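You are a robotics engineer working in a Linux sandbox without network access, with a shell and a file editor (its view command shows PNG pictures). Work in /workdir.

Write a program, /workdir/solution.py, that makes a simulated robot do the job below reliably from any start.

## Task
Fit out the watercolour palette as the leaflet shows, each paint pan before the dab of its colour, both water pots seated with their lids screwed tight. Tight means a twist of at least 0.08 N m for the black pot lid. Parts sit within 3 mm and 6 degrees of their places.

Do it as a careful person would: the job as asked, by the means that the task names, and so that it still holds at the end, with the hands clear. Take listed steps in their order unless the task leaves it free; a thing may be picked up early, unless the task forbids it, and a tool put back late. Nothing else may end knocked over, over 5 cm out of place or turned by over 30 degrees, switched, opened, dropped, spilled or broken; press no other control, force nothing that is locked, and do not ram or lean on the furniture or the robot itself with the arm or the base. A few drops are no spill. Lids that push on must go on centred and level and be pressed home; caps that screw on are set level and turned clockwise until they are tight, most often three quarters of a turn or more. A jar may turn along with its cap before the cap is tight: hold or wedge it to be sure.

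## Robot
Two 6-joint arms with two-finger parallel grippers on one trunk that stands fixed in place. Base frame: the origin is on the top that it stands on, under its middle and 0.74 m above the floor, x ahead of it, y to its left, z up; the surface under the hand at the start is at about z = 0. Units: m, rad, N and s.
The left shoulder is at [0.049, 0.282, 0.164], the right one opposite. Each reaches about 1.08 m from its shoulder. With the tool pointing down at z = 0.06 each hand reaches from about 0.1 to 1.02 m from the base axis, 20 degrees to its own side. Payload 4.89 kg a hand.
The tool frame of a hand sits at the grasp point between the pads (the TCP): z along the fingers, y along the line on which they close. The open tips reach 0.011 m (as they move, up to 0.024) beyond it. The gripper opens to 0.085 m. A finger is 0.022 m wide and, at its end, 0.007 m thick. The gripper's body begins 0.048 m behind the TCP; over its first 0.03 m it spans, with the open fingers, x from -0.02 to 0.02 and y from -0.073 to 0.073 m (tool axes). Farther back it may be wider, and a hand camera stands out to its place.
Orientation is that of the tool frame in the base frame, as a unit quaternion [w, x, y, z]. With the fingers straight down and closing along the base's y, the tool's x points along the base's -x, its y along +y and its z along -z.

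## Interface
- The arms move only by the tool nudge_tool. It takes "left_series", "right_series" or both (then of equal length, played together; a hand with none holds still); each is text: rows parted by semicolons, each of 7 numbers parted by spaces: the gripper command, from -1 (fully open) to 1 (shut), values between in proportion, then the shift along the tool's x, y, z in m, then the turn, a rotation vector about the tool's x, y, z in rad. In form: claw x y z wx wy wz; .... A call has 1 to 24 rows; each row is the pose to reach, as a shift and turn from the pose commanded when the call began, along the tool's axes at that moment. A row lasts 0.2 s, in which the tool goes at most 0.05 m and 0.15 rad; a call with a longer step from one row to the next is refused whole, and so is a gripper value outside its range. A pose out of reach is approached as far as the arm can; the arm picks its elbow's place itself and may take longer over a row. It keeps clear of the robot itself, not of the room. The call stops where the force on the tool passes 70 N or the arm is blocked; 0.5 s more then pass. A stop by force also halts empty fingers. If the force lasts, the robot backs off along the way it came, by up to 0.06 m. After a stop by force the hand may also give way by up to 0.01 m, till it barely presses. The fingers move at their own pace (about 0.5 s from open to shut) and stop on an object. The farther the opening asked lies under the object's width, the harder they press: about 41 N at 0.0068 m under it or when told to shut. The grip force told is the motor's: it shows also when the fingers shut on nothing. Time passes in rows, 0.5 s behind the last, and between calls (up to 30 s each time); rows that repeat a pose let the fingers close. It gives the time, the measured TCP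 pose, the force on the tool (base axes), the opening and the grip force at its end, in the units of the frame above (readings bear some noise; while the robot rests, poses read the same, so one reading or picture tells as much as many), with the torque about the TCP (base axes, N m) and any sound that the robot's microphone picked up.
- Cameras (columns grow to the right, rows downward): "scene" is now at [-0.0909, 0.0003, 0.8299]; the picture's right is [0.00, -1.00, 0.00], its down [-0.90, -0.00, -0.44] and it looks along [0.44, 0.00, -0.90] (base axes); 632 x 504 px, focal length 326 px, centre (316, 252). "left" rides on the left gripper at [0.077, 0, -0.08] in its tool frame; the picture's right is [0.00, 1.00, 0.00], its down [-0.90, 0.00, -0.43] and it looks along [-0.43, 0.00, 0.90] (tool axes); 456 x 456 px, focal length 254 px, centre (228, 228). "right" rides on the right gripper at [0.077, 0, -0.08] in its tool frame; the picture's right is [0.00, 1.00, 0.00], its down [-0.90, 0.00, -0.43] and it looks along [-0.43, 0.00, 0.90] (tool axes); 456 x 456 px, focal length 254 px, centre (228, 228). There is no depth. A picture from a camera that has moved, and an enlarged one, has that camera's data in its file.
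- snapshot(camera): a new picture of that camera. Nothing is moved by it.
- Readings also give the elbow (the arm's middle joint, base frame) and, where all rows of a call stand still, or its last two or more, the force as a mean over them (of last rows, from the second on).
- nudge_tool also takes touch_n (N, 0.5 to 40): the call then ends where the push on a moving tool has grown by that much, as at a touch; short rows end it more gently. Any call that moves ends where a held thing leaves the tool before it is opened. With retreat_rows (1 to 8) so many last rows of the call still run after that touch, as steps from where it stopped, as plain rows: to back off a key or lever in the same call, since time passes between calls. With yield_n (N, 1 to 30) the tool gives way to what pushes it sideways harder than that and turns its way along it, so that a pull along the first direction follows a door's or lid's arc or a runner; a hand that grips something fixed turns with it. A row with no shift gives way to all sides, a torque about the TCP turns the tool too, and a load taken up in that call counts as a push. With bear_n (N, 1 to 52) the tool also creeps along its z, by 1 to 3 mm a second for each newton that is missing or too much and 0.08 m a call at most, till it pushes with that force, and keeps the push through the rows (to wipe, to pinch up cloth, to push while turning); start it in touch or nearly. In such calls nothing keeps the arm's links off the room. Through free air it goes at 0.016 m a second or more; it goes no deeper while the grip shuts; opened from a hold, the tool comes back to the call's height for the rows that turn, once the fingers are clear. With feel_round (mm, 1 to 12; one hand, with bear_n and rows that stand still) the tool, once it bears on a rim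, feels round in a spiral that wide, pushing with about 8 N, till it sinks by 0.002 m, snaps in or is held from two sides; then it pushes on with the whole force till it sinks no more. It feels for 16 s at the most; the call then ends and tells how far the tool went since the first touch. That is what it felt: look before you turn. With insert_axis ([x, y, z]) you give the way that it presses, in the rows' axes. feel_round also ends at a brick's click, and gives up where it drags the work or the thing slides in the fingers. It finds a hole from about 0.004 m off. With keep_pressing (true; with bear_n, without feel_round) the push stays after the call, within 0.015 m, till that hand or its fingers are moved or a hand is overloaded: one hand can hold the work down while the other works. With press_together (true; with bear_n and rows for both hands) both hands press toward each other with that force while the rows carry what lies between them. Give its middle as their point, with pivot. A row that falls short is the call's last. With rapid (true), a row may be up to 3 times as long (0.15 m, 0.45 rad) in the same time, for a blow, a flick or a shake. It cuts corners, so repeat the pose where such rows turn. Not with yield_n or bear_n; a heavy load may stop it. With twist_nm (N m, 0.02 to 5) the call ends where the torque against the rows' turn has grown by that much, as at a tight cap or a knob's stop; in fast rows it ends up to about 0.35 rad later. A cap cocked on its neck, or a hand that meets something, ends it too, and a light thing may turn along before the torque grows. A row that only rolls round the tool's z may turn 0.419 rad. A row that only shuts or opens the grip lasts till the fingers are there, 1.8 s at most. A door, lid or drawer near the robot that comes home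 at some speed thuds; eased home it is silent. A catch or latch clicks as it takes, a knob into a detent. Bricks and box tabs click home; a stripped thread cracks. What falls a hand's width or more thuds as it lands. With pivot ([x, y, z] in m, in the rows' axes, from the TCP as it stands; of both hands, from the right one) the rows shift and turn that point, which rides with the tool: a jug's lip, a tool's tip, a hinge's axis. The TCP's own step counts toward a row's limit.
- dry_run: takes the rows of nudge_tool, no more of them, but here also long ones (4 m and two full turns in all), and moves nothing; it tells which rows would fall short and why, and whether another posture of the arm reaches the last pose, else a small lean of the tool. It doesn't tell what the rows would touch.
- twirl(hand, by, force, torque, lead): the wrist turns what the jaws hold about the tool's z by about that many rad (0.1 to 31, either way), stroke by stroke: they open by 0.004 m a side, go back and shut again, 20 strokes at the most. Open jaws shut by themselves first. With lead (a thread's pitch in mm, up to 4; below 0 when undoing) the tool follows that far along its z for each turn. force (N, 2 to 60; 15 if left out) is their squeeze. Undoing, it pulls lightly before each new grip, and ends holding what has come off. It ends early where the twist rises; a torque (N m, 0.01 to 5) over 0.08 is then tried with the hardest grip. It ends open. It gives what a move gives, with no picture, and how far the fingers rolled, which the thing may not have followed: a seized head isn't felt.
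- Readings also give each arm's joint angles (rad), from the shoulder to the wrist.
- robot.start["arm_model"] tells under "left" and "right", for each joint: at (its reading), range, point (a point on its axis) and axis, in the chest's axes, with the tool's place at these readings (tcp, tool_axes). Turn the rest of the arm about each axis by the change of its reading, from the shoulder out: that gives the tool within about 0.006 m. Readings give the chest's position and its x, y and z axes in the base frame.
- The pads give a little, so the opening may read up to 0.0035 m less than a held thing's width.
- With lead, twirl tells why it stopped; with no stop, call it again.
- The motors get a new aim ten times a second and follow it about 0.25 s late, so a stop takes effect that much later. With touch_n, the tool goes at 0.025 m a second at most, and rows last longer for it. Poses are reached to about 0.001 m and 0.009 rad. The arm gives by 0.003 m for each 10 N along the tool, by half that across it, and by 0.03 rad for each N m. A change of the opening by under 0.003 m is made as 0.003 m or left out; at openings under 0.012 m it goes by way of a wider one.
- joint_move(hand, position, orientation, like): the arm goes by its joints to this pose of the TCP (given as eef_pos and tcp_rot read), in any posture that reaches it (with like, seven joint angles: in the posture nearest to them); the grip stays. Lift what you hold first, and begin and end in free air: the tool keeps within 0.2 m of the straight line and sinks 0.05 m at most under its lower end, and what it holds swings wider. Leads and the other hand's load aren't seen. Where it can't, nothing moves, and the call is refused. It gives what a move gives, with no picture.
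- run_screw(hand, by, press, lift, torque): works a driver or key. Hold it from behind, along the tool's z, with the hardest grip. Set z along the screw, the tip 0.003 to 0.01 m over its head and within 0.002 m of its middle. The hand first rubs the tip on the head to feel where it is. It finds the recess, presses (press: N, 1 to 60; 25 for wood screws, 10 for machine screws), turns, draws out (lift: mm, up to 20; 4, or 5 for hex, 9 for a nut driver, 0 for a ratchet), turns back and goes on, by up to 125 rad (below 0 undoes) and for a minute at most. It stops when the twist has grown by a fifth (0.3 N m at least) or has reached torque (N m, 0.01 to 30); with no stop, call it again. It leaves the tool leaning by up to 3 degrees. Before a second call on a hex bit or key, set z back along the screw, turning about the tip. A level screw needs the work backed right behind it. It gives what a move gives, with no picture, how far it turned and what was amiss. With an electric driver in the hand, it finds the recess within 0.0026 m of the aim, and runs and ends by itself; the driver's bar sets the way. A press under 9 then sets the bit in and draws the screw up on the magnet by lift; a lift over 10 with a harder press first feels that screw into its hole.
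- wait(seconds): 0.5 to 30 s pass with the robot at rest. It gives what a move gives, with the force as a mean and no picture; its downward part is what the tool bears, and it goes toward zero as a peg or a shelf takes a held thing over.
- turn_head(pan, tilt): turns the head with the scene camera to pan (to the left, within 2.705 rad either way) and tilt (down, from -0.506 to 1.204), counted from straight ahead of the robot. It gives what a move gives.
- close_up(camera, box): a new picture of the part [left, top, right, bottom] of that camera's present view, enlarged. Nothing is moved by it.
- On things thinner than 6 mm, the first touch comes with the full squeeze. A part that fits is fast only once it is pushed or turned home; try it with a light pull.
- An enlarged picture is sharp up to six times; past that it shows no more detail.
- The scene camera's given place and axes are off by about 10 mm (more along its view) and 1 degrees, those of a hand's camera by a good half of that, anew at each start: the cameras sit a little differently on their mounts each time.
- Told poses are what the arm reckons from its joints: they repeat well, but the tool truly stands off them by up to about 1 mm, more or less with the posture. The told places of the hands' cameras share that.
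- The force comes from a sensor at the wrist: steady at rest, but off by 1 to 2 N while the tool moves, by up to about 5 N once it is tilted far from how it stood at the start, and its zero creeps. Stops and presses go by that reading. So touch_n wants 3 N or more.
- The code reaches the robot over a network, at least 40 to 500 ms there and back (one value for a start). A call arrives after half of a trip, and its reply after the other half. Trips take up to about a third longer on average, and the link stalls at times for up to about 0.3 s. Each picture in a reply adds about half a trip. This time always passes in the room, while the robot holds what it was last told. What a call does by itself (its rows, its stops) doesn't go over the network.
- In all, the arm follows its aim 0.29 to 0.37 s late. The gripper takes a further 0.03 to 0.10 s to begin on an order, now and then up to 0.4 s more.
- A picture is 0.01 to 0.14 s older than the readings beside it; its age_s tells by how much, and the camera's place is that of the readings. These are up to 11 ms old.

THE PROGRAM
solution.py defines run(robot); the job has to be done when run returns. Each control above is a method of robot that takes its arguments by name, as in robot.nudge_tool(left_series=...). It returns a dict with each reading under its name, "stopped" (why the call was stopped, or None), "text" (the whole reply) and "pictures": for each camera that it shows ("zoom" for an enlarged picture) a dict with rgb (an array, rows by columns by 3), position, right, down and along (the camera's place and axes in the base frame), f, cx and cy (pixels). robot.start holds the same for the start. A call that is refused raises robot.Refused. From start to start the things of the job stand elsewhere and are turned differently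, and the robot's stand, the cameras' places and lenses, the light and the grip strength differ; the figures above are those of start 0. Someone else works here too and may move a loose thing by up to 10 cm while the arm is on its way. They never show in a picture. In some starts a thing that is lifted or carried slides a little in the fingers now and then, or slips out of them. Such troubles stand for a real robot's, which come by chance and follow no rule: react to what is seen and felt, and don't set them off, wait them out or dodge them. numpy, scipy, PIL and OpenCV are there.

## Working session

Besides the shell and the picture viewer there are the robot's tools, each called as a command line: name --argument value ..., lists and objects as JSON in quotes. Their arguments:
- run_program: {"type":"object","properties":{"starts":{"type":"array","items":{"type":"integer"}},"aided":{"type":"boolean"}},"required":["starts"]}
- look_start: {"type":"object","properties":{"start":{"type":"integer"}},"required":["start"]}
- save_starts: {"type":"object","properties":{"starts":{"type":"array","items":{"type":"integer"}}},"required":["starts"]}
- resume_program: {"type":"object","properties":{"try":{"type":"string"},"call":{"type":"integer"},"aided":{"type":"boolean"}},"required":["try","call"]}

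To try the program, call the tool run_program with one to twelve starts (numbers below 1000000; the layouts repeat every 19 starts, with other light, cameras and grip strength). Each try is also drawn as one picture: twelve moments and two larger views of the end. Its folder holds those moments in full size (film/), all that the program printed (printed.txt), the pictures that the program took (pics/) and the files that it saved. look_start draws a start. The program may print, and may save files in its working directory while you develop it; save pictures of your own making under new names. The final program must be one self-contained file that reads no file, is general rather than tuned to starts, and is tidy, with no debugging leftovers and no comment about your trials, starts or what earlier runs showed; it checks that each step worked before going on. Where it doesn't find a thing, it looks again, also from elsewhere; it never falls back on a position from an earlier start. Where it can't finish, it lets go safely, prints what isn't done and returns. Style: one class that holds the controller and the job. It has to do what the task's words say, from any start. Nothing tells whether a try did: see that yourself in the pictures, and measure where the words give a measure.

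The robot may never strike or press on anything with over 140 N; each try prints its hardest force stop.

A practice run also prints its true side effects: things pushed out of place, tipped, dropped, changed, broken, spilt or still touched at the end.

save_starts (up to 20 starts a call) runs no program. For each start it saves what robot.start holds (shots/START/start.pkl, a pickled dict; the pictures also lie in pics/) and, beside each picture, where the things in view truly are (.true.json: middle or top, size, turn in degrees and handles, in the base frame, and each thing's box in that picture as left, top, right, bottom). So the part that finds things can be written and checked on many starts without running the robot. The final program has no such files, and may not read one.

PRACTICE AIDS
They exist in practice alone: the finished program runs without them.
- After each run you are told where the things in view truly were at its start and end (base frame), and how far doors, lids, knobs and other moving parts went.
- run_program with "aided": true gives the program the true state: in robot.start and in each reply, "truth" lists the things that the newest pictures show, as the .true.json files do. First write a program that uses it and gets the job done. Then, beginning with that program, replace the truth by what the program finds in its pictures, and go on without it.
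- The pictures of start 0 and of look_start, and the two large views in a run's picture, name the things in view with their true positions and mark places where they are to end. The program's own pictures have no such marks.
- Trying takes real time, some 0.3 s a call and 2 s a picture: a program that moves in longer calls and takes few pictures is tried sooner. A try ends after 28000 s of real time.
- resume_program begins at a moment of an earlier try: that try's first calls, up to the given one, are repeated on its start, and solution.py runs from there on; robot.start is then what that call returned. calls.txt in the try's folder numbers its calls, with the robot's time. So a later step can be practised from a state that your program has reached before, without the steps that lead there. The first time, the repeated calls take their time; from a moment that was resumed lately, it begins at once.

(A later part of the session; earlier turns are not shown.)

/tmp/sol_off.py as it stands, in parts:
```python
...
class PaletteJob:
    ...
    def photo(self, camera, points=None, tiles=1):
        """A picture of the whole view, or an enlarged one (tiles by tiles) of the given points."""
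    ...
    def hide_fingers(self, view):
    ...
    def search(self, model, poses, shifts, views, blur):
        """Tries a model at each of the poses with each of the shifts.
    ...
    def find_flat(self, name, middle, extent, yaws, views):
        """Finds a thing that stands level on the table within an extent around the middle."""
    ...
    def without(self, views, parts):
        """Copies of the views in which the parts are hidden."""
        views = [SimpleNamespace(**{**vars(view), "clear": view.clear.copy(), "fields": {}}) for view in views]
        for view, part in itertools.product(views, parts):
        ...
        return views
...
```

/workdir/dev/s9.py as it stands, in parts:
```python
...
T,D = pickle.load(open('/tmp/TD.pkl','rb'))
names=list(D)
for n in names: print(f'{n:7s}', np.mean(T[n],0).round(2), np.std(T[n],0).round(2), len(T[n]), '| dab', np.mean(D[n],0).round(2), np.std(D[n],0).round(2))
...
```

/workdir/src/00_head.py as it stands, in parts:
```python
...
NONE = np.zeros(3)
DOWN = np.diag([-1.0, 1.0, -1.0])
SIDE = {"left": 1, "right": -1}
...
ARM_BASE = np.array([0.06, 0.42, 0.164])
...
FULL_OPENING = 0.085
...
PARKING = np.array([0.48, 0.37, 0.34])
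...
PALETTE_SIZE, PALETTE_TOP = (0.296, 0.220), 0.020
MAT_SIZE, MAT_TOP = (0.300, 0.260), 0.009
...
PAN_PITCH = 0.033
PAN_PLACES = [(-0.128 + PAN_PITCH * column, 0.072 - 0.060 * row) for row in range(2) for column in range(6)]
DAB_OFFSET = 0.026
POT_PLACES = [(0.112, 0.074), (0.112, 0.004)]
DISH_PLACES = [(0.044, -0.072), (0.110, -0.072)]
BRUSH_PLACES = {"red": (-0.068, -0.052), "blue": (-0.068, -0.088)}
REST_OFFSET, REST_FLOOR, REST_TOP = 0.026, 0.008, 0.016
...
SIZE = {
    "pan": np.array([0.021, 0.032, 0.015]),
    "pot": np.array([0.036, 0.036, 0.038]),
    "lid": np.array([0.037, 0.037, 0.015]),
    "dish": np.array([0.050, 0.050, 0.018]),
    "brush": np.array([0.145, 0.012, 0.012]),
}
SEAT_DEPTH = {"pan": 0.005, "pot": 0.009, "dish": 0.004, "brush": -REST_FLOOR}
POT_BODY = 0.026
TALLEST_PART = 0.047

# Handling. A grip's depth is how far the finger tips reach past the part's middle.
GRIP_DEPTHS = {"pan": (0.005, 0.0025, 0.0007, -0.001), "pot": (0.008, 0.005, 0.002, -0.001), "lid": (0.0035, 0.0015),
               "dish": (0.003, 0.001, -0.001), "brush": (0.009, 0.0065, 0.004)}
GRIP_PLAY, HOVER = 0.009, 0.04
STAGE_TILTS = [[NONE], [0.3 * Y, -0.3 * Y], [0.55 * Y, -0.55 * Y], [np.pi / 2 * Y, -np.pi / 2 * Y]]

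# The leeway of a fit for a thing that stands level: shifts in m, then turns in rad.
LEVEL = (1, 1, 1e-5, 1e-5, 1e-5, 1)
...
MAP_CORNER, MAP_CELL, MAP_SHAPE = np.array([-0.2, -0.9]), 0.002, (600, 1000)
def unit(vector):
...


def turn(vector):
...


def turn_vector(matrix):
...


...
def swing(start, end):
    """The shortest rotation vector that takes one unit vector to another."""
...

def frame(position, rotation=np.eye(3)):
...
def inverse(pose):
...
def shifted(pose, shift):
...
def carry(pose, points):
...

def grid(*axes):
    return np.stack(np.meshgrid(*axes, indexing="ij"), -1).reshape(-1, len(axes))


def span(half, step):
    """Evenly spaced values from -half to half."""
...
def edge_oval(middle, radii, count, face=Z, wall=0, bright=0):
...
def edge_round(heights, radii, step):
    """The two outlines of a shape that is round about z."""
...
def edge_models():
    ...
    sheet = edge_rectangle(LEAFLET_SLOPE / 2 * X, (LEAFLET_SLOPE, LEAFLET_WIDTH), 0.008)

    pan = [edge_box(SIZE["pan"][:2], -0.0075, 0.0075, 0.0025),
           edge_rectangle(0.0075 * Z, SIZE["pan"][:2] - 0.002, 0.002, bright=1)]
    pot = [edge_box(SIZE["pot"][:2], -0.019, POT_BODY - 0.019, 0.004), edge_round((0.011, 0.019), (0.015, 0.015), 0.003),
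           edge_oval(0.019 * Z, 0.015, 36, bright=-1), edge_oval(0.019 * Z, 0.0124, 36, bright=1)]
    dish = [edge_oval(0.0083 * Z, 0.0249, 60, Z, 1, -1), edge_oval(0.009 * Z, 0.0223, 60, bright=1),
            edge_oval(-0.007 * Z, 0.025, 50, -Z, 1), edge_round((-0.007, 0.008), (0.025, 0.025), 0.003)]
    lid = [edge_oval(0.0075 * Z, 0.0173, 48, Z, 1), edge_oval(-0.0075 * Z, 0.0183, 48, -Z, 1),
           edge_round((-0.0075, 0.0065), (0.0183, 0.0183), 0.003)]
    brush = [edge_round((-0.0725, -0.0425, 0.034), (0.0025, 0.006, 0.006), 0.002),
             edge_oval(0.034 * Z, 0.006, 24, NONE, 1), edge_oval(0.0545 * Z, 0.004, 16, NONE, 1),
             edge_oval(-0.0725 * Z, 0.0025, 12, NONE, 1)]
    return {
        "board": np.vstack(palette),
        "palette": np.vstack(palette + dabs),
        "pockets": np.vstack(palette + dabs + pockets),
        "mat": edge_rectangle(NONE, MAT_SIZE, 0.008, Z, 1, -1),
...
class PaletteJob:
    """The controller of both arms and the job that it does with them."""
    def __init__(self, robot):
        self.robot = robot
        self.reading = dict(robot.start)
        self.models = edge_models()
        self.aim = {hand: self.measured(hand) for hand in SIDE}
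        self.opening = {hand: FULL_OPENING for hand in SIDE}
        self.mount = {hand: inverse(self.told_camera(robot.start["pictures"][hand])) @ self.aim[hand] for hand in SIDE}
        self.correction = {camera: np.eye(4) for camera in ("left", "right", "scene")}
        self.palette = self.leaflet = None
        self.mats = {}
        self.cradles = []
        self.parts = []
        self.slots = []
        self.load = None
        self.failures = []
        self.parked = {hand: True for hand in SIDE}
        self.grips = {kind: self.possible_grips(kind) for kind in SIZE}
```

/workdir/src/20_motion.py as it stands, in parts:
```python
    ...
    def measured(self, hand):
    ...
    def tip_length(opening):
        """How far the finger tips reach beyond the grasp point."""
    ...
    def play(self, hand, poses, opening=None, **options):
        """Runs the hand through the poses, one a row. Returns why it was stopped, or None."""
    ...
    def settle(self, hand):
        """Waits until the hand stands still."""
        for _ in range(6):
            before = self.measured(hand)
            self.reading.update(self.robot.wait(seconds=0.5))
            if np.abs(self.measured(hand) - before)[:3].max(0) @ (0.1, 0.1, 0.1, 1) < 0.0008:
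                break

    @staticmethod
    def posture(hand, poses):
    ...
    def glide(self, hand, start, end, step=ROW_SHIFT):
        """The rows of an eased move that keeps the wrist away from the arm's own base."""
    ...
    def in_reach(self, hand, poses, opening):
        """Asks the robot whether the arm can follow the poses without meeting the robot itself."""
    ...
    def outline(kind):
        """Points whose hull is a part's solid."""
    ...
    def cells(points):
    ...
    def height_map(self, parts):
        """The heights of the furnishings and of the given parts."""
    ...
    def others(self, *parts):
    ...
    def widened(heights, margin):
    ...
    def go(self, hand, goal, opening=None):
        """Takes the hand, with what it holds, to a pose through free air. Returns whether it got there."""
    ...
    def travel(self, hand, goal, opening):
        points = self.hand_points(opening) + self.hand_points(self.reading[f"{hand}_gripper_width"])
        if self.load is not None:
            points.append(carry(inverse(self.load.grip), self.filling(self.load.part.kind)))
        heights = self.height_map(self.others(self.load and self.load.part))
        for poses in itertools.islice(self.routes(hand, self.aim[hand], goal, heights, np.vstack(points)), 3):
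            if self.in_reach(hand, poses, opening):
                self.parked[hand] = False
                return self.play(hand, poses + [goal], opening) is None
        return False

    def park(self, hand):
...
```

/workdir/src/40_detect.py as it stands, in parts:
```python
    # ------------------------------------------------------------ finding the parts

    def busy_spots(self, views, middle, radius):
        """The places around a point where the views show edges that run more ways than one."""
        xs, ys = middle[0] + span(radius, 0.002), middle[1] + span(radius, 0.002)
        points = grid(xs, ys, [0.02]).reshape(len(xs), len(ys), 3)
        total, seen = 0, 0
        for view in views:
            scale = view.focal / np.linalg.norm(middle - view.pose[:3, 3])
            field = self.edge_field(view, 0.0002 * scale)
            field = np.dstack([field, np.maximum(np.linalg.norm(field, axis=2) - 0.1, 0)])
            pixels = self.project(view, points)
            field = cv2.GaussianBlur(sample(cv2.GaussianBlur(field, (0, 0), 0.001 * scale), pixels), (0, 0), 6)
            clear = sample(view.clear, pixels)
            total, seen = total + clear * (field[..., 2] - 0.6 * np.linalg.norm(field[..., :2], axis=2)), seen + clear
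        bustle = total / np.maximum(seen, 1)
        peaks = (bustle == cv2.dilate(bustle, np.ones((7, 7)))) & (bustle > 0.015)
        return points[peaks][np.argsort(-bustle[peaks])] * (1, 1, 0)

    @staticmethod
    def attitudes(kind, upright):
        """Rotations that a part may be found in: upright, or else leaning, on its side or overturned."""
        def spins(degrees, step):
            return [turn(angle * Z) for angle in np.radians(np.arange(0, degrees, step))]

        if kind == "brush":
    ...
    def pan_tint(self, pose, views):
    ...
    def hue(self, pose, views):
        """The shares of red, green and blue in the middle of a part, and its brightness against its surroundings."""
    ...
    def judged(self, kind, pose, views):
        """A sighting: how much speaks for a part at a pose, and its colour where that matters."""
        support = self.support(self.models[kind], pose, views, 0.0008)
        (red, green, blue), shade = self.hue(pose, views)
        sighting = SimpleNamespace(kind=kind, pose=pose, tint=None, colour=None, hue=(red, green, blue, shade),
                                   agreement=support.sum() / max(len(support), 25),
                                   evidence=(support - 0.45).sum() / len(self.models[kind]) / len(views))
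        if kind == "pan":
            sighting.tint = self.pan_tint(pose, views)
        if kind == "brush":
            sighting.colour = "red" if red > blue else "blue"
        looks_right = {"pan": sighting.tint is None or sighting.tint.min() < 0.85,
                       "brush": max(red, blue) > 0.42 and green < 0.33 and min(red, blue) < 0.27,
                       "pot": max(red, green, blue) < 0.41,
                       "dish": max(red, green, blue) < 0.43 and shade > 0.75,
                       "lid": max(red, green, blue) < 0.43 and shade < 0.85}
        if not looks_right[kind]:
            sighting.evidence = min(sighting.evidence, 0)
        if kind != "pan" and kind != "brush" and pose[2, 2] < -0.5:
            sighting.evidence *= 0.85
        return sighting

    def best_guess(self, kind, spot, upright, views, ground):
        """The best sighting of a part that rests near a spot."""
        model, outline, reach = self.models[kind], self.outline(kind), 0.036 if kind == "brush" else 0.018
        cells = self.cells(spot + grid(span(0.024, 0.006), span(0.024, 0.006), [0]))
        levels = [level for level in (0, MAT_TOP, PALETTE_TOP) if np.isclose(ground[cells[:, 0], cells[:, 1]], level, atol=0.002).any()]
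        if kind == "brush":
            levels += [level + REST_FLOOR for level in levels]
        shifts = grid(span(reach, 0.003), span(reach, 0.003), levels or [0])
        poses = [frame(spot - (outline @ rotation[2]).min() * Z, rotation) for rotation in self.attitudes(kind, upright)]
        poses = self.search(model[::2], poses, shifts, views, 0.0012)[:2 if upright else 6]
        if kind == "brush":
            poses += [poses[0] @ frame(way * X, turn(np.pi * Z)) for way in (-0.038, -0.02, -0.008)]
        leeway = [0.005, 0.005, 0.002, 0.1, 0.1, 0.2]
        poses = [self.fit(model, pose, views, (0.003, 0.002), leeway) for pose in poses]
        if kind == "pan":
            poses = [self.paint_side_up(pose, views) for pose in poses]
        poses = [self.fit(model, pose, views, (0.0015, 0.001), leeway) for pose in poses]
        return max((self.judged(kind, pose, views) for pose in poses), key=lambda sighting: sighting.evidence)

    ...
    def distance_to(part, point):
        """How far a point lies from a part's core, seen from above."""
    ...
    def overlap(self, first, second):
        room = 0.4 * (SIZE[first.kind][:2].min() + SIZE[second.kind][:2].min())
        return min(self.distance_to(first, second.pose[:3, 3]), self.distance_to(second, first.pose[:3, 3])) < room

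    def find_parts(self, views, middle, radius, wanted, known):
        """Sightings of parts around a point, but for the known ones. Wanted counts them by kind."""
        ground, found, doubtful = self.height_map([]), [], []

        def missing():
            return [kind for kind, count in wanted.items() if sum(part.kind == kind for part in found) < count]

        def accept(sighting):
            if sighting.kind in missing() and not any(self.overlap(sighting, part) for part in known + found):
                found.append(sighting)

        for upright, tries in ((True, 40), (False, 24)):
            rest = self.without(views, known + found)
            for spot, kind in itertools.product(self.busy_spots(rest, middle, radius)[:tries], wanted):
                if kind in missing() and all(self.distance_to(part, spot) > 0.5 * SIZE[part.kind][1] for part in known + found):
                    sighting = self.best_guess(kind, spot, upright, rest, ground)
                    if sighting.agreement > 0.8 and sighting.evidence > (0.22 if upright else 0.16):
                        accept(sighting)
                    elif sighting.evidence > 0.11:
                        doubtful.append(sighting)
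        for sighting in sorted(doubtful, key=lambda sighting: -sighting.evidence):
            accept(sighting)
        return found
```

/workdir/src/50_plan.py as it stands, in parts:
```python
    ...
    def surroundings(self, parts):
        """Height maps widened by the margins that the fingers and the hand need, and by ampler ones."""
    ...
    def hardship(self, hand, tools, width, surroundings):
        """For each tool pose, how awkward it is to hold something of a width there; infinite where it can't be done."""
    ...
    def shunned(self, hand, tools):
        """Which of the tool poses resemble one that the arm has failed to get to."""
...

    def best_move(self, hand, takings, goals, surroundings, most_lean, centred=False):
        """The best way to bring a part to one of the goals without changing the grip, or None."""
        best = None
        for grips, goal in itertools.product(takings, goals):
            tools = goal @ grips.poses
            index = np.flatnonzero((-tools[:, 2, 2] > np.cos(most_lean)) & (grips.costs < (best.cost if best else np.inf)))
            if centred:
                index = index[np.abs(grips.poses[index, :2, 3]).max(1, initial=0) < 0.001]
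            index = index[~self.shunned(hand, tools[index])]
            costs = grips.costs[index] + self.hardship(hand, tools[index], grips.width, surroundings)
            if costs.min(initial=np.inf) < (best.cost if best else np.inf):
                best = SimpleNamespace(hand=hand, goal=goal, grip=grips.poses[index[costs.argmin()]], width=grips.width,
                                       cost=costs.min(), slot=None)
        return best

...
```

```bash
cd /workdir && export OMP_NUM_THREADS=1 OPENBLAS_NUM_THREADS=1 && sed -i 's/^names=list(D)/names=list(D); D={n:np.exp(D[n]) for n in D}; T={n:np.exp(T[n]) for n in T}/' dev/s9.py && python dev/s9.py
```

```text
yellow  [1.11 0.97 0.21] [0.06 0.06 0.07] 19 | dab [0.97 0.86 0.21] [0.03 0.03 0.05]
orange  [1.05 0.62 0.3 ] [0.05 0.14 0.25] 19 | dab [0.97 0.55 0.24] [0.02 0.02 0.03]
red     [0.92 0.31 0.3 ] [0.04 0.16 0.16] 19 | dab [0.82 0.24 0.24] [0.03 0.01 0.02]
pink    [1.06 0.57 0.84] [0.03 0.03 0.03] 19 | dab [0.98 0.51 0.82] [0.04 0.04 0.05]
purple  [0.53 0.33 0.78] [0.03 0.03 0.03] 19 | dab [0.41 0.23 0.7 ] [0.03 0.03 0.05]
blue    [0.28 0.39 0.87] [0.05 0.04 0.04] 19 | dab [0.22 0.33 0.81] [0.04 0.04 0.06]
teal    [0.3  0.75 0.77] [0.18 0.08 0.08] 19 | dab [0.21 0.64 0.69] [0.04 0.05 0.05]
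green   [0.34 0.67 0.27] [0.03 0.04 0.05] 19 | dab [0.3  0.6  0.25] [0.04 0.05 0.05]
beige   [0.98 0.85 0.65] [0.03 0.05 0.12] 19 | dab [0.9  0.78 0.59] [0.02 0.02 0.02]
brown   [0.53 0.36 0.29] [0.05 0.04 0.05] 19 | dab [0.45 0.29 0.24] [0.04 0.04 0.05]
grey    [0.68 0.69 0.71] [0.15 0.13 0.13] 19 | dab [0.54 0.57 0.62] [0.06 0.06 0.06]
black   [0.3 0.3 0.3] [0.17 0.16 0.16] 19 | dab [0.2 0.2 0.2] [0.03 0.03 0.04]
lin 0 11 [(0.061, 'brown', 'black'), (0.077, 'brown', 'black'), (0.088, 'brown', 'black'), (0.103, 'brown', 'black')] [0.12 0.23 0.47]
sqrt 0 16 [(0.044, 'brown', 'black'), (0.049, 'orange', 'yellow'), (0.051, 'black', 'brown'), (0.059, 'yellow', 'orange')] [0.09 0.18 0.32]
log 0 21 [(0.136, 'yellow', 'orange'), (0.218, 'yellow', 'orange'), (0.23, 'grey', 'beige'), (0.235, 'yellow', 'orange')] [0.2  0.42 0.79]
chroma 0 6 [(0.027, 'orange', 'yellow'), (0.037, 'orange', 'yellow'), (0.04, 'grey', 'beige'), (0.04, 'yellow', 'orange')] [0.06 0.13 0.23]
clip 0 15 [(0.044, 'brown', 'black'), (0.045, 'yellow', 'orange'), (0.051, 'black', 'brown'), (0.057, 'yellow', 'orange')] [0.08 0.18 0.32]
```

```bash
cd /workdir && cp -r src /tmp/src_bak1 && python - <<'E'
import re
def sub(path, old, new, count=1):
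    s = open(path).read()
    assert old in s, (path, old)
    open(path, 'w').write(s.replace(old, new, count))

H='src/00_head.py'
sub(H, '''SEAT_DEPTH = {"pan": 0.005, "pot": 0.009, "dish": 0.004, "brush": -REST_FLOOR}
POT_BODY = 0.026
TALLEST_PART = 0.047
''', '''STOCK = {"pan": 12, "pot": 2, "lid": 2, "dish": 2, "brush": 2}
SEAT_DEPTH = {"pan": 0.005, "pot": 0.009, "dish": 0.004, "brush": -REST_FLOOR}
SEAT_SHIFT, SEAT_TURN = 0.0023, np.radians(4.5)
POT_BODY = 0.026
TALLEST_PART = 0.047

# The lids' thread. The twist is what a lid is tightened to, with a margin over the 0.08 N m asked.
THREAD_PITCH, THREAD_TRAVEL, TIGHT_TWIST = 0.003, 0.0048, 0.13
STROKE, STROKE_ROW, LAST_STEP, LAST_STEPS = 2.4, 0.12, 0.04, 15
''')
sub(H, '''GRIP_PLAY, HOVER = 0.009, 0.04
STAGE_TILTS = [[NONE], [0.3 * Y, -0.3 * Y], [0.55 * Y, -0.55 * Y], [np.pi / 2 * Y, -np.pi / 2 * Y]]
''', '''GRIP_PLAY, SQUEEZE, HOVER = 0.009, 0.012, 0.045
MOST_TRIES = 16
''')
sub(H, '''    lid = [edge_oval(0.0075 * Z, 0.0173, 48, Z, 1), edge_oval(-0.0075 * Z, 0.0183, 48, -Z, 1),
           edge_round((-0.0075, 0.0065), (0.0183, 0.0183), 0.003)]''', '''    lid = [edge_oval(0.0072 * Z, 0.018, 48, Z, 1), edge_oval(-0.0073 * Z, 0.0182, 48, -Z, 1),
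           edge_round((-0.0075, 0.0065), (0.0188, 0.0188), 0.003)]''')
sub(H, '''def grid(*axes):''', '''def gap(pose, other):
    """The distance and the angle between two poses."""
    return np.linalg.norm((pose - other)[:3, 3]), np.linalg.norm(turn_vector(pose[:3, :3].T @ other[:3, :3]))


def grid(*axes):''')
sub(H, '''        self.load = None
        self.failures = []
''', '''        self.stock = dict(STOCK)
        self.load = None
        self.failures = []
        self.phantoms = []
        self.surveyed = []
''')

M='src/20_motion.py'
sub(M, '''        """Waits until the hand stands still."""''', '''        """Waits until the hand stands still, and counts further moves from where it then is."""''')
sub(M, '''(0.1, 0.1, 0.1, 1) < 0.0008:
                break
''', '''(0.1, 0.1, 0.1, 1) < 0.0008:
                break
        self.aim[hand] = self.measured(hand)
''')
E
cat > src/30_setup.py <<'E'

    # ---------------------------------------------------------- finding the scene

    def clear_the_view(self):
        """Raises both hands over everything on the table and sets them aside."""
        for hand in SIDE:
            start = self.aim[hand]
            raised = shifted(start, max(0, PARKING[2] - start[2, 3]) * Z)
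            aside = frame(PARKING * (1, SIDE[hand], 1), DOWN)
            self.parked[hand] = self.play(hand, self.glide(hand, start, raised) + self.glide(hand, raised, aside)) is None

    def overview(self):
        """The scene camera's whole view, and an enlarged one of the work."""
        whole = self.photo("scene")
        self.head_camera = whole.told
        return whole, self.photo("scene", grid([0.1, 0.6], [-0.5, 0.56], [0]))

    def find_palette(self, view):
        """The palette's pose as a view of the scene camera has it, and how well it fits."""
        pose, _ = self.find_flat("board", np.array([0.32, 0.03, PALETTE_TOP]), (0.2, 0.26), np.radians(range(0, 360, 4)), [view])
        both = [pose, pose @ frame(NONE, turn(np.pi * Z))]
        both = [self.fit(self.models["palette"], pose, [view], (0.008, 0.005, 0.003, 0.002), [1, 1, 0.02, 0.02, 0.02, 1]) for pose in both]
        scores = [self.agreement(self.models["palette"], pose, [view], 0.001) for pose in both]
        return both[np.argmax(scores)], max(scores)

    @staticmethod
    def levelled(pose, height):
        return frame((*pose[:2, 3], height), turn(np.arctan2(pose[1, 0], pose[0, 0]) * Z))

    def look_from(self, hand, eye, target):
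        """The tool pose that has the camera at the eye and the target clear of the fingers."""
        rotation = turn(swing(DOWN @ unit(np.array([-0.17, 0, 1])), unit(target - eye))) @ DOWN
        return frame(eye - rotation @ inverse(self.mount[hand])[:3, 3], rotation)

    def sight_palette(self, view):
        """The palette's pose as one view of a hand's camera has it, and how well it fits."""
        model = self.models["palette"]
        guesses = [self.palette @ frame(NONE, turn(yaw * Z)) for yaw in span(0.06, 0.02)]
        best = self.search(model, guesses, grid(span(0.036, 0.003), span(0.036, 0.003), span(0.008, 0.008)), [view], 0.002)[0]
        poses = [self.fit(model, best @ frame(columns * PAN_PITCH * X), [view], (0.005, 0.004, 0.003, 0.002, 0.0015, 0.001),
                          [1, 1, 1, 0.03, 0.03, 1]) for columns in (-1, 0, 1)]
        scores = [self.agreement(model, pose, [view], 0.001) for pose in poses]
        return poses[np.argmax(scores)], max(scores)

    def calibrate(self, hand):
        """Finds how a hand's camera sits on its mount, from views of the palette. Returns these views."""
        middle, views, sightings = self.palette[:3, 3], [], []
        for yaw, offset, height in ((-1.0, (0.0, 0.06), 0.24), (-0.3, (-0.03, -0.07), 0.16), (0.4, (0.03, 0.07), 0.17),
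                                    (1.1, (0.0, -0.06), 0.24), (0.7, (0.0, 0.0), 0.28), (-0.6, (0.0, 0.0), 0.28)):
            rotation = turn(-SIDE[hand] * (yaw + 0.4) * Z) @ DOWN
            if len(views) < 4 and self.go(hand, frame(middle + rotation @ (-0.02 - offset[0], offset[1], -height), rotation), FULL_OPENING):
                self.settle(hand)
                view = self.hide_fingers(self.photo(hand))
                pose, score = self.sight_palette(view)
                if score > 0.8:
                    views.append(view)
                    sightings.append(inverse(view.pose) @ pose)
        if len(views) < 3:
            return []
        correction, palette = self.solve_mount(views, sightings)
        if max(gap(view.told @ correction @ seen, palette)[0] for view, seen in zip(views, sightings)) > 0.004:
            return []
        self.correction[hand], self.palette = correction, palette
        for view, seen in zip(views, sightings):
            view.pose = self.palette @ inverse(seen)
        return views

    def solve_mount(self, views, sightings):
        """The camera's correction and the palette's pose that make all sightings of it agree."""
        corners = grid([-0.12, 0.12], [-0.09, 0.09], [0])

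        def unpack(values):
            return frame(values[:3], turn(values[3:6])), self.palette @ frame((*values[6:8], 0), turn(values[8] * Z))

        def misses(values):
            correction, palette = unpack(values)
            errors = [carry(view.told @ correction @ seen, corners) - carry(palette, corners) for view, seen in zip(views, sightings)]
            return np.r_[np.ravel(errors) / 0.0005, values[:3] / 0.008, values[3:6] / 0.012]

        return unpack(least_squares(misses, np.zeros(9), x_scale=1e-3, loss="soft_l1", f_scale=2).x)

    def find_furnishings(self, pan, tilt):
        """Finds the palette with its dabs, the leaflet's stand and the two mats. Returns whether it did."""
        self.clear_the_view()
        self.reading.update(self.robot.turn_head(pan=pan, tilt=tilt))
        whole, view = self.overview()
        seen, score = self.find_palette(view)
        if score < 0.4:
            return False
        self.palette = self.levelled(seen, PALETTE_TOP)
        self.leaflet, _ = self.find_flat("leaflet", np.array([0.56, 0.04, 0]), (0.15, 0.25), span(0.5, 0.035), [whole])
        views = self.calibrate("right") and self.calibrate("left")
        if not views:
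            return False
        self.make_slots(views)
        self.correction["scene"] = inverse(view.told) @ self.palette @ inverse(seen) @ view.pose
        for picture in (whole, view):
            picture.pose = picture.told @ self.correction["scene"]
        self.leaflet = self.fit(self.models["leaflet"], self.leaflet, [whole], (0.025, 0.015, 0.008, 0.004), LEVEL)
        for hand, side in SIDE.items():
            middle = np.array([0.33, self.palette[1, 3] + side * 0.33, MAT_TOP])
            self.mats[hand], _ = self.find_flat("mat", middle, (0.1, 0.1), span(0.5, 0.035), [view])
        return all(slot.tint is not None for slot in self.slots if slot.kind == "pan")

    def make_slots(self, views):
        """Lists the places on the palette in the leaflet's order, each pan's with the colour of its dab."""
        def add(name, kind, x, y, bottom, tint=None, colour=None, base=None):
            self.slots.append(SimpleNamespace(name=name, kind=kind, place=frame((x, y, bottom + SIZE[kind][2] / 2)),
                                              tint=tint, colour=colour, base=base, part=None, tries=0))

        self.slots = []
        dab, strip = grid(span(0.006, 0.002), span(0.002, 0.001), [0]), grid([-0.0135, 0.0135], [-0.004, -0.003, 0.003, 0.004], [0])
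        for number, (x, y) in enumerate(PAN_PLACES):
            tint = self.tint(views, self.palette @ frame((x, y + DAB_OFFSET, 0)), dab, strip)
            add(f"paint pan {number + 1}", "pan", x, y, -SEAT_DEPTH["pan"], tint=tint)
        for number, (x, y) in enumerate(POT_PLACES):
            add(f"water pot {number + 1}", "pot", x, y, -SEAT_DEPTH["pot"])
        for pot in self.slots[-2:]:
            add(f"lid of {pot.name}", "lid", *pot.place[:2, 3], POT_BODY - SEAT_DEPTH["pot"], base=pot)
        for colour, (x, y) in BRUSH_PLACES.items():
            add(f"{colour} brush", "brush", x, y, -SEAT_DEPTH["brush"], colour=colour)
        for number, (x, y) in enumerate(DISH_PLACES):
            add(f"mixing dish {number + 1}", "dish", x, y, -SEAT_DEPTH["dish"])

    def move_palette(self, pose):
        """Notes a new pose of the palette, and with it of the parts that sit in it."""
        for slot in self.slots:
            if slot.part:
                slot.part.pose = pose @ inverse(self.palette) @ slot.part.pose
        self.palette = pose

    def follow_palette(self, hand, views):
        """Notes where the views show the palette. Where they miss it, looks for it afresh and returns False."""
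        model = self.models["pockets"]
        pose = self.fit(model, self.palette, views, (0.003, 0.002, 0.0015, 0.001, 0.0007), [1, 1, 0.0005, 0.002, 0.002, 1])
        support = self.support(model, pose, views, 0.0007)
        if len(support) < 80 * len(views):
            return True
        if support.mean() > 0.5:
            self.move_palette(self.levelled(pose, PALETTE_TOP))
            return True
        self.park(hand)
        pose, score = self.find_palette(self.without(self.overview()[1:], self.others(self.load and self.load.part))[0])
        if score > 0.4:
            self.move_palette(self.levelled(pose, PALETTE_TOP))
        return False
E
cat > src/45_stock.py <<'E'

    # -------------------------------------------------------------- taking stock

    def look_around(self, hand, target, radius):
        """Views of the surroundings of a point from three sides, and from other sides each time."""
        height, views = 0.15 + 1.15 * radius, []
        region = target + edge_oval(NONE, radius, 24)[:, :3]
        spin = turn(0.7 * sum(np.linalg.norm(earlier - target) < 0.05 for earlier in self.surveyed) * Z)
        self.surveyed.append(target)
        for ahead, aside in ((-0.1, -0.42), (0.4, -0.05), (0.05, 0.3), (0.35, -0.4), (0.35, 0.3), (0.0, -0.7), (0.6, 0.0), (0.0, 0.0)):
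            eye = target + height * spin @ (ahead, SIDE[hand] * aside, 1)
            if len(views) < 3 and self.go(hand, self.look_from(hand, eye, target), FULL_OPENING):
                self.settle(hand)
                views.append(self.hide_fingers(self.photo(hand, region, 2)))
        return views

    def missing(self):
        """How many parts of each kind there should be besides the ones known."""
        counts = {kind: count - sum(part.kind == kind for part in self.parts) for kind, count in self.stock.items()}
        return {kind: count for kind, count in counts.items() if count > 0}

    def slot_of(self, part):
        return next((slot for slot in self.slots if slot.part is part), None)

    def forget(self, part):
        self.parts = self.others(part)
        if self.slot_of(part):
            self.slot_of(part).part = None

    def confirm(self, part, views):
        """Checks that a part is still where it was, and forgets it if it isn't."""
        slot = self.slot_of(part)
        if slot and any(other.base is slot and other.part for other in self.slots):
            return
        nearby = [other for other in self.others(part) if self.distance_to(other, part.pose[:3, 3]) < 0.1 and not self.overlap(part, other)]
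        views, model = self.without(views, nearby), self.showing(part.kind, part.pose)
        pose = self.fit(model, part.pose, views, (0.002, 0.0015, 0.001), [0.005, 0.005, 0.002, 0.05, 0.05, 0.1])
        support = self.support(model, pose, views, 0.0008)
        if len(support) < 25:
            return
        if support.mean() < (0.4 if slot else 0.55):
            self.forget(part)
        elif not slot:
            part.pose = self.aligned(part.kind, pose, part.pose)
        elif support.mean() > 0.7 and not self.near(part.kind, pose, self.place_of(slot), 1.25):
            slot.part, part.pose = None, pose

    def take_stock(self, views, middle, radius, kinds):
        """Brings the list of parts up to date around a point."""
        for part in list(self.parts):
            if np.linalg.norm((part.pose[:3, 3] - middle)[:2]) < radius:
                self.confirm(part, views)
        wanted = {kind: count for kind, count in self.missing().items() if kind in kinds}
        for part in self.find_parts(views, middle, radius, wanted):
            self.parts.append(part)
            if part.kind == "brush" and not self.over_palette(part.pose[:3, 3]) and part.pose[2, 3] > MAT_TOP + 0.01:
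                self.cradles.append(self.levelled(part.pose, MAT_TOP))

    def survey_mat(self, hand, kinds):
        """Finds a mat more exactly, and the parts on and around it."""
        views = self.look_around(hand, self.mats[hand][:3, 3], 0.215)
        if len(views) < 2:
            return
        mat, score = self.find_flat("mat", self.mats[hand][:3, 3], (0.05, 0.05), span(0.5, 0.035), views)
        if score > 0.4:
            for view in views:
                view.pose = mat @ inverse(self.fit(self.models["mat"], mat, [view], (0.003, 0.002, 0.0015, 0.001), LEVEL)) @ view.pose
            self.mats[hand] = mat
        self.take_stock(views, self.mats[hand][:3, 3], 0.22, kinds)

    def survey(self, point, radius):
        """Takes stock around a point, with the hand on its side."""
        middle = point * (1, 1, 0) + MAT_TOP * Z
        hand = min(SIDE, key=lambda hand: 0.1 * self.parked[hand] - SIDE[hand] * (middle[1] - 0.03))
        views = self.look_around(hand, middle, radius)
        if len(views) > 1:
            self.follow_palette(hand, self.without(views, self.parts))
            self.take_stock(views, middle, radius, STOCK)

    def survey_about(self, part):
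        """Takes stock as far around a part's last place as it may have been moved."""
        self.survey(part.pose[:3, 3], 0.115 + SIZE[part.kind][0] / 2)

    def search_table(self, kind):
        """Looks for the missing parts of a kind: where it looked last, on the mats and then everywhere."""
        spots = [self.surveyed[-1], "left", "right", self.palette[:3, 3]] + list(grid([0.22, 0.48], [0.5, 0.2, -0.2, -0.5], [0]))
        for spot in spots:
            if kind not in self.missing():
                return
            if isinstance(spot, str):
                self.survey_mat(spot, STOCK)
            else:
                self.survey(spot, 0.2)
        self.stock[kind] -= self.missing().get(kind, 0)
E
python - <<'E'
def sub(path, old, new, count=1):
    s = open(path).read()
    assert old in s, (path, old)
    open(path, 'w').write(s.replace(old, new, count))
D='/workdir/src/40_detect.py'
sub(D, '''    # ------------------------------------------------------------ finding the parts
''', '''
    # ------------------------------------------------------------ finding the parts

    def over_palette(self, points):
        return (np.abs(carry(inverse(self.palette), points)[..., :2]) < np.array(PALETTE_SIZE) / 2).all(-1)

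    def showing(self, kind, pose):
        """A part's model but for the edges that are sunk in the palette."""
        points = carry(pose, self.models[kind][:, :3])
        return self.models[kind][(points[:, 2] > PALETTE_TOP - 0.002) | ~self.over_palette(points)]

    @staticmethod
    def aligned(kind, pose, reference):
        """Among the poses of a part that look the same, the one that is turned least from the reference."""
        if kind in ("pan", "pot"):
            spins = [pose @ frame(NONE, turn(quarters * np.pi / 2 * Z)) for quarters in range(0, 4, 2 if kind == "pan" else 1)]
            return min(spins, key=lambda spin: gap(spin, reference)[1])
        axis = 0 if kind == "brush" else 2
        return frame(pose[:3, 3], turn(swing(reference[:3, axis], pose[:3, axis])) @ reference[:3, :3])

    def near(self, kind, pose, place, leeway=1.0):
        """Whether a part at a pose counts as sitting in a place."""
        distance, angle = gap(self.aligned(kind, pose, place), place)
        return distance < SEAT_SHIFT * leeway and angle < SEAT_TURN * leeway
''')
sub(D, '''        support = self.support(self.models[kind], pose, views, 0.0008)
        (red, green, blue), shade = self.hue(pose, views)
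        sighting = SimpleNamespace(kind=kind, pose=pose, tint=None, colour=None, hue=(red, green, blue, shade),
                                   agreement=support.sum() / max(len(support), 25),
                                   evidence=(support - 0.45).sum() / len(self.models[kind]) / len(views))
        if kind == "pan":
            sighting.tint = self.pan_tint(pose, views)
        if kind == "brush":
            sighting.colour = "red" if red > blue else "blue"
        looks_right = {"pan": sighting.tint is None or sighting.tint.min() < 0.85,''', '''        support = self.support(self.showing(kind, pose), pose, views, 0.0008)
        (red, green, blue), shade = self.hue(pose, views)
        tint = self.pan_tint(pose, views) if kind == "pan" else None
        sighting = SimpleNamespace(kind=kind, pose=pose, tint=tint if pose[2, 2] > 0.7 else None, doubts=0,
                                   colour=("red" if red > blue else "blue") if kind == "brush" else None,
                                   agreement=support.sum() / max(len(support), 25),
                                   evidence=(support - 0.45).sum() / len(self.models[kind]) / len(views))
        looks_right = {"pan": tint is None or tint.min() < 0.85,''')
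sub(D, '''        poses = [self.fit(model, pose, views, (0.0015, 0.001), leeway) for pose in poses]
        return max(''', '''        poses = [self.fit(self.showing(kind, pose), pose, views, (0.0015, 0.001), leeway) for pose in poses]
        return max(''')
sub(D, '''    def find_parts(self, views, middle, radius, wanted, known):
        """Sightings of parts around a point, but for the known ones. Wanted counts them by kind."""
        ground, found, doubtful = self.height_map([]), [], []
''', '''    def find_parts(self, views, middle, radius, wanted):
        """Sightings of parts around a point, but for the known ones. Wanted counts them by kind."""
        ground, known, found, doubtful = self.height_map([]), self.parts, [], []
''')
sub(D, '''                    elif sighting.evidence > 0.11:''', '''                    elif sighting.evidence > 0.11 and all(gap(sighting.pose, pose)[0] > 0.005 for pose in self.phantoms):''')
sub(D, '''        room = 0.4 * (SIZE[first.kind][:2].min() + SIZE[second.kind][:2].min())
''', '''        room = 0.4 * (SIZE[first.kind][:2].min() + SIZE[second.kind][:2].min())
''')

P='/workdir/src/50_plan.py'
s=open(P).read()
i=s.index('    def best_move(')
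s=s[:i]+'''    def best_move(self, hand, takings, goals, surroundings, most_lean):
        """The best way to bring a part to one of the goals without changing the grip, or None."""
        best = None
        for grips, goal in itertools.product(takings, goals):
            tools = goal @ grips.poses
            index = np.flatnonzero((-tools[:, 2, 2] > np.cos(most_lean)) & (grips.costs < (best.cost if best else np.inf)))
            index = index[~self.shunned(hand, tools[index])]
            costs = grips.costs[index] + self.hardship(hand, tools[index], grips.width, surroundings)
            if costs.min(initial=np.inf) < (best.cost if best else np.inf):
                best = SimpleNamespace(hand=hand, goal=goal, grip=grips.poses[index[costs.argmin()]], width=grips.width,
                                       cost=costs.min(), slot=None)
        return best

    def place_of(self, slot):
        """The pose that a part has when it sits in a slot."""
        return self.palette @ slot.place

    def landing_of(self, slot):
        """The pose in which a part is set into a slot: a lid rests higher until it is screwed down."""
        return shifted(self.place_of(slot), THREAD_TRAVEL * (slot.kind == "lid") * Z)

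    def free_spots(self, part, near):
        """A few level places on or by the mats with room around them, the best first."""
        heights = self.height_map(self.others(part))
        room = 0.5 * np.linalg.norm(SIZE[part.kind][:2]) + 0.008
        level = self.widened(heights, room) + self.widened(-heights, room) < 0.001
        free = cv2.distanceTransform((heights < MAT_TOP + 0.001).astype(np.uint8), cv2.DIST_L2, 3) * MAP_CELL
        spots = np.vstack([carry(mat, grid(span(0.18, 0.01), span(0.18, 0.01), [0])) for mat in self.mats.values()])
        rows, columns = self.cells(spots).T
        spots[:, 2] = heights[rows, columns]
        reach = np.min([np.linalg.norm((spots - ARM_BASE * (1, side, 1))[:, :2], axis=1) for side in SIDE.values()], axis=0)
        merit = np.minimum(free[rows, columns], 0.08) - 0.1 * np.linalg.norm(spots - near, axis=1) - np.maximum(0.3 - reach, 0)
        merit[~level[rows, columns] | (spots[:, 2] > MAT_TOP + 0.001)] = -np.inf
        chosen = []
        while len(chosen) < 5 and np.isfinite(merit.max()):
            chosen.append(spots[merit.argmax()])
            merit[np.linalg.norm(spots - chosen[-1], axis=1) < 0.07] = -np.inf
        return chosen

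    def standing(self, kind, spot, rotation):
        """The pose of a part that touches the level of a spot."""
        return frame(spot - (self.outline(kind) @ rotation[2]).min() * Z, rotation)

    def come_to_rest(self, kind, pose):
        """The pose that a part takes when it is let go, upright if it leans only a little."""
        if pose[2, 2] < 0.7:
            return pose
        spot = np.r_[pose[:2, 3], carry(pose, self.outline(kind))[:, 2].min()]
        return self.standing(kind, spot, turn(swing(pose[:3, 2], Z)) @ pose[:3, :3])

    def stages(self, kind, spot, tilt):
        """Poses in which a part can be set down at a spot, at any yaw and tilted either way."""
        tilts = [tilt * way * axis for way in (1, -1) for axis in ((X, Y) if kind == "pan" else (Y,))] if tilt else [NONE]
        return [self.standing(kind, spot, turn(yaw * Z) @ turn(tilt)) for yaw in np.radians(range(0, 360, 30)) for tilt in tilts]

    def plan(self, part, slot):
        """The next move that brings a part nearer its slot: into it, or to where it can be taken better."""
        kind, load = part.kind, self.load
        hands = ["left", "right"] if kind == "pan" else ["right", "left"]
        around = self.surroundings(self.others(part))
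        at_slot = self.surroundings(self.others(part, slot.base and slot.base.part))
        count = {"pan": 2, "pot": 4, "brush": 1}.get(kind, 12)
        goals = [self.landing_of(slot) @ frame(NONE, turn(2 * np.pi * k / count * Z)) for k in range(count)]
        ready = part.pose[2, 2] > 0.7 and (kind != "pan" or part.tint is not None) and not (load and load.setbacks > 2)
        overturned = part.pose[2, 2] < -0.7

        def into_slot(hand, takings):
            return self.best_move(hand, takings, goals, at_slot, 0.7 if kind == "brush" else 0.45)

        for hand in [load.hand] if load else hands:
            if load:
                takings = [SimpleNamespace(width=load.width, poses=load.grip[None], costs=np.zeros(1))]
            else:
                takings = self.takings(hand, kind, part.pose, around)
            move = ready and into_slot(hand, takings)
            if move:
                move.slot = slot
                return move
            for tilt, spot in itertools.product([np.pi / 2] if overturned else [0, 0.3, 0.55], self.free_spots(part, part.pose[:3, 3])):
                moves = [self.best_move(hand, takings, [stage], around, 1.15) for stage in self.stages(kind, spot, tilt)]
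                for move in sorted(filter(None, moves), key=lambda move: move.cost)[:3]:
                    rest = self.come_to_rest(kind, move.goal)
                    if overturned or any(into_slot(other, self.takings(other, kind, rest, around)) for other in hands):
                        return move
        return None
'''
open(P,'w').write(s)
E
cat > src/60_handle.py <<'E'

    # ----------------------------------------------------------------- handling

    @staticmethod
    def straight(start, end, step):
        """Rows along a short straight way."""
        turning = turn_vector(end[:3, :3] @ start[:3, :3].T)
        count = int(max(np.linalg.norm((end - start)[:3, 3]) / step, np.linalg.norm(turning) / 0.12)) + 1
        shares = np.arange(1, count + 1) / count
        return [frame(start[:3, 3] + share * (end - start)[:3, 3], turn(share * turning) @ start[:3, :3]) for share in shares]

    @staticmethod
    def upward(tool):
        """The steepest way up that keeps between the fingers what is between them."""
        return unit(Z - tool[:3, 1] * tool[2, 1])

    def rise(self, hand):
        start = self.aim[hand]
        clear = shifted(start, 0.012 * self.upward(start))
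        self.play(hand, self.straight(start, clear, 0.007) + self.straight(clear, shifted(start, HOVER * self.upward(start)), 0.018))

    def descend(self, hand, goal, up):
        """Goes over a pose and down to it, or to a touch. Returns how far short of the pose it ended."""
        above = shifted(goal, max((self.aim[hand] - goal)[:3, 3] @ up, 0) * up)
        self.play(hand, self.straight(self.aim[hand], above, 0.02) + self.straight(above, goal, 0.005), touch_n=5)
        return (self.measured(hand) - goal)[:3, 3] @ up

    def set_fingers(self, hand, opening):
        self.play(hand, [self.aim[hand]] * 2, max(opening, 0))

    def holds(self, hand, width):
        return width - 0.004 < self.reading[f"{hand}_gripper_width"] < width + 0.002

    def close_view(self, hand, kind, pose, margin):
        """An enlarged picture of a part and a margin around it."""
        return self.photo(hand, carry(pose, grid([-1, 1], [-1, 1], [-1, 1]) * (SIZE[kind] / 2 + margin)))

    def look_again(self, hand, part):
        """Checks from close by that a part is about where it was, and notes where exactly."""
        self.settle(hand)
        kind, reach = part.kind, 0.012
        views, model = [self.hide_fingers(self.close_view(hand, kind, part.pose, reach))], self.showing(kind, part.pose)
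        yaws = [0] if kind in ("lid", "dish") and part.pose[2, 2] > 0.99 else span(0.3, 0.1)
        guesses = [frame(part.pose[:3, 3], turn(yaw * Z) @ part.pose[:3, :3]) for yaw in yaws]
        guesses = self.search(model[::2], guesses, grid(span(reach, 0.0015), span(reach, 0.0015), [0]), views, 0.001)
        poses = [self.fit(model, pose, views, (0.002, 0.0015, 0.001, 0.0006), [0.005, 0.005, 0.0005, 0.015, 0.015, 0.2])
                 for pose in [part.pose] + guesses[:2]]
        best = max((self.judged(kind, pose, views) for pose in poses), key=lambda sighting: sighting.evidence)
        if best.agreement < 0.6 or best.evidence < 0.08:
            return False
        part.pose = self.aligned(kind, best.pose, part.pose)
        if part.tint is None:
            part.tint = best.tint
        return True

    def pick(self, part, move):
        """Takes a part as planned. Returns whether the hand holds it; if not, what is known of it is brought up to date."""
        hand, planned, tint = move.hand, part.pose @ move.grip, part.tint
        if not self.go(hand, shifted(planned, HOVER * self.upward(planned)), move.width + GRIP_PLAY):
            self.failures.append((hand, planned))
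            return False
        if not self.look_again(hand, part) and part.doubts < 2:
            part.doubts += 1
            self.survey_about(part)
            return False
        tool = part.pose @ move.grip
        if np.any(np.greater(gap(tool, planned), (0.004, 0.1))) or part.tint is not tint:
            return False
        if self.descend(hand, tool, self.upward(tool)) < 0.003:
            self.set_fingers(hand, move.width - SQUEEZE)
            if self.holds(hand, move.width):
                self.load = SimpleNamespace(hand=hand, part=part, grip=inverse(part.pose) @ self.measured(hand),
                                            width=move.width, setbacks=0)
                self.rise(hand)
                return self.still_held()
            self.set_fingers(hand, move.width + GRIP_PLAY)
        self.rise(hand)
        self.failures.append((hand, tool))
        self.phantoms.append(part.pose)
        self.forget(part)
        self.survey_about(part)
        return False

    def still_held(self):
        """Whether the hand still holds its load. If it has slipped out, looks where it went."""
        load = self.load
        if self.holds(load.hand, load.width):
            return True
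        self.settle(load.hand)
        if self.reading[f"{load.hand}_gripper_width"] > max(load.width - SQUEEZE, 0) + 0.003:
            self.let_go()
        else:
            load.part.pose, self.load = self.aim[load.hand] @ inverse(load.grip), None
            self.forget(load.part)
            self.survey_about(load.part)
        return False

    def look_in_hand(self):
        """Measures how the held part sits between the fingers. Returns whether it could."""
        load, kind = self.load, self.load.part.kind
        view = self.close_view(load.hand, kind, self.aim[load.hand] @ inverse(load.grip), 0.01)
        view.opening = load.width + 0.004
        views, model, axes = [self.hide_fingers(view)], self.models[kind], view.tool[:3, :3]
        expected = view.tool @ inverse(load.grip)
        guesses = [frame(expected[:3, 3], turn(pitch * axes[:, 1]) @ expected[:3, :3]) for pitch in span(0.48, 0.06)]
        guesses = self.search(model[::2], guesses, grid(span(0.01, 0.001), [0], span(0.01, 0.001)) @ axes.T, views, 0.0007)
        leeway = [0.003, 0.001, 0.002, 0.015, 0.08, 0.015]
        poses = [self.fit(model, pose, views, (0.0015, 0.001, 0.0006, 0.0004), leeway, axes) for pose in [expected] + guesses[:3]]
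        scores = [self.agreement(model, pose, views, 0.0004) + 0.04 * (pose is poses[0]) for pose in poses]
        if max(scores) < 0.45:
            return False
        load.grip = inverse(self.aligned(kind, poses[np.argmax(scores)], expected)) @ view.tool
        return True

    def look_at_palette(self):
        """Measures the palette's pose from where the loaded hand stands. Returns whether it was about where it was thought."""
        hand, part = self.load.hand, self.load.part
        view = self.hide_fingers(self.photo(hand))
        held = SimpleNamespace(kind=part.kind, pose=view.tool @ inverse(self.load.grip))
        return self.follow_palette(hand, self.without([view], self.others(part) + [held]))

    def press_in(self, hand, tool):
        """Lowers the load to where it bears. Returns whether that is as deep as the pose."""
        if self.descend(hand, shifted(tool, 0.013 * Z), Z) > 0.003:
            return False
        self.settle(hand)
        goal, height = shifted(tool, -0.003 * Z), np.inf
        for _ in range(3):
            before, height = height, self.descend(hand, goal, Z) - 0.003
            if height < 0.0003 or before - height < 0.0003:
                break
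            goal = frame((*self.aim[hand][:2, 3], goal[2, 3]), self.aim[hand][:3, :3])
        return height < 0.0022

    def release(self):
        """Opens the fingers and takes the hand up. Returns the pose that the part was let go in."""
        hand, pose = self.load.hand, self.measured(self.load.hand) @ inverse(self.load.grip)
        self.load = None
        self.set_fingers(hand, self.reading[f"{hand}_gripper_width"] + GRIP_PLAY)
        self.rise(hand)
        return pose

    def put(self, move):
        """Brings the load to the goal of a move and checks how it sits. After a setback it is still held."""
        load, part, palette = self.load, self.load.part, self.palette
        hand, bottom = load.hand, carry(move.goal, self.outline(part.kind))[:, 2].min()
        there = self.go(hand, shifted(move.goal @ load.grip, max(TALLEST_PART + 0.008 - bottom, 0.022) * Z))
        if not self.still_held():
            return
        load.setbacks += 1
        if not there:
            self.failures.append((hand, move.goal @ load.grip))
            return
        self.settle(hand)
        before = load.grip
        self.look_in_hand()
        if move.slot and not self.look_at_palette():
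            return
        if np.any(np.greater(gap(load.grip, before), (0.005, 0.12))) and load.setbacks < 3:
            return
        goal = self.palette @ inverse(palette) @ move.goal if move.slot else move.goal
        seated = self.press_in(hand, goal @ load.grip)
        if not self.still_held():
            return
        if move.slot and not seated:
            self.rise(hand)
            return
        self.release()
        part.pose, part.doubts = goal if move.slot else self.come_to_rest(part.kind, goal), 0
        if not self.look_again(hand, part):
            self.forget(part)
            self.survey_about(part)

    def let_go(self):
        """Sets the load down gently, at a free spot if the hand can get there."""
        hand, part = self.load.hand, self.load.part
        for spot in self.free_spots(part, self.aim[hand][:3, 3]):
            if self.go(hand, frame(spot + 0.11 * Z, self.aim[hand][:3, :3])):
                break
        self.descend(hand, shifted(self.aim[hand], -self.aim[hand][2, 3] * Z), Z)
        part.pose = self.release()
        self.forget(part)
        self.survey_about(part)

    # ----------------------------------------------------------------- the lids

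    def plan_stroke(self, lid, slot):
        """A hand and the tool pose from which it can best turn a lid through one stroke, or None."""
        around, width = self.surroundings(self.others(lid, slot.base.part)), SIZE["lid"][0]
        position = np.r_[lid.pose[:2, 3], self.landing_of(slot)[2, 3] - GRIP_DEPTHS["lid"][0] + self.tip_length(width)]
        angles = np.arange(0, STROKE + LAST_STEP * LAST_STEPS + 0.2, 0.2)
        for hand in sorted(SIDE, key=self.parked.get):
            starts = [frame(position, turn(yaw * Z) @ DOWN) for yaw in np.radians(range(0, 360, 20))]
            strokes = [np.array([self.rolled(start, angle) for angle in angles]) for start in starts]
            costs = [self.hardship(hand, stroke, width, around).sum() for stroke in strokes]
            for best in np.argsort(costs)[:6]:
                if np.isfinite(costs[best]) and self.go(hand, shifted(starts[best], HOVER * Z), width + GRIP_PLAY):
                    if self.in_reach(hand, strokes[best], width):
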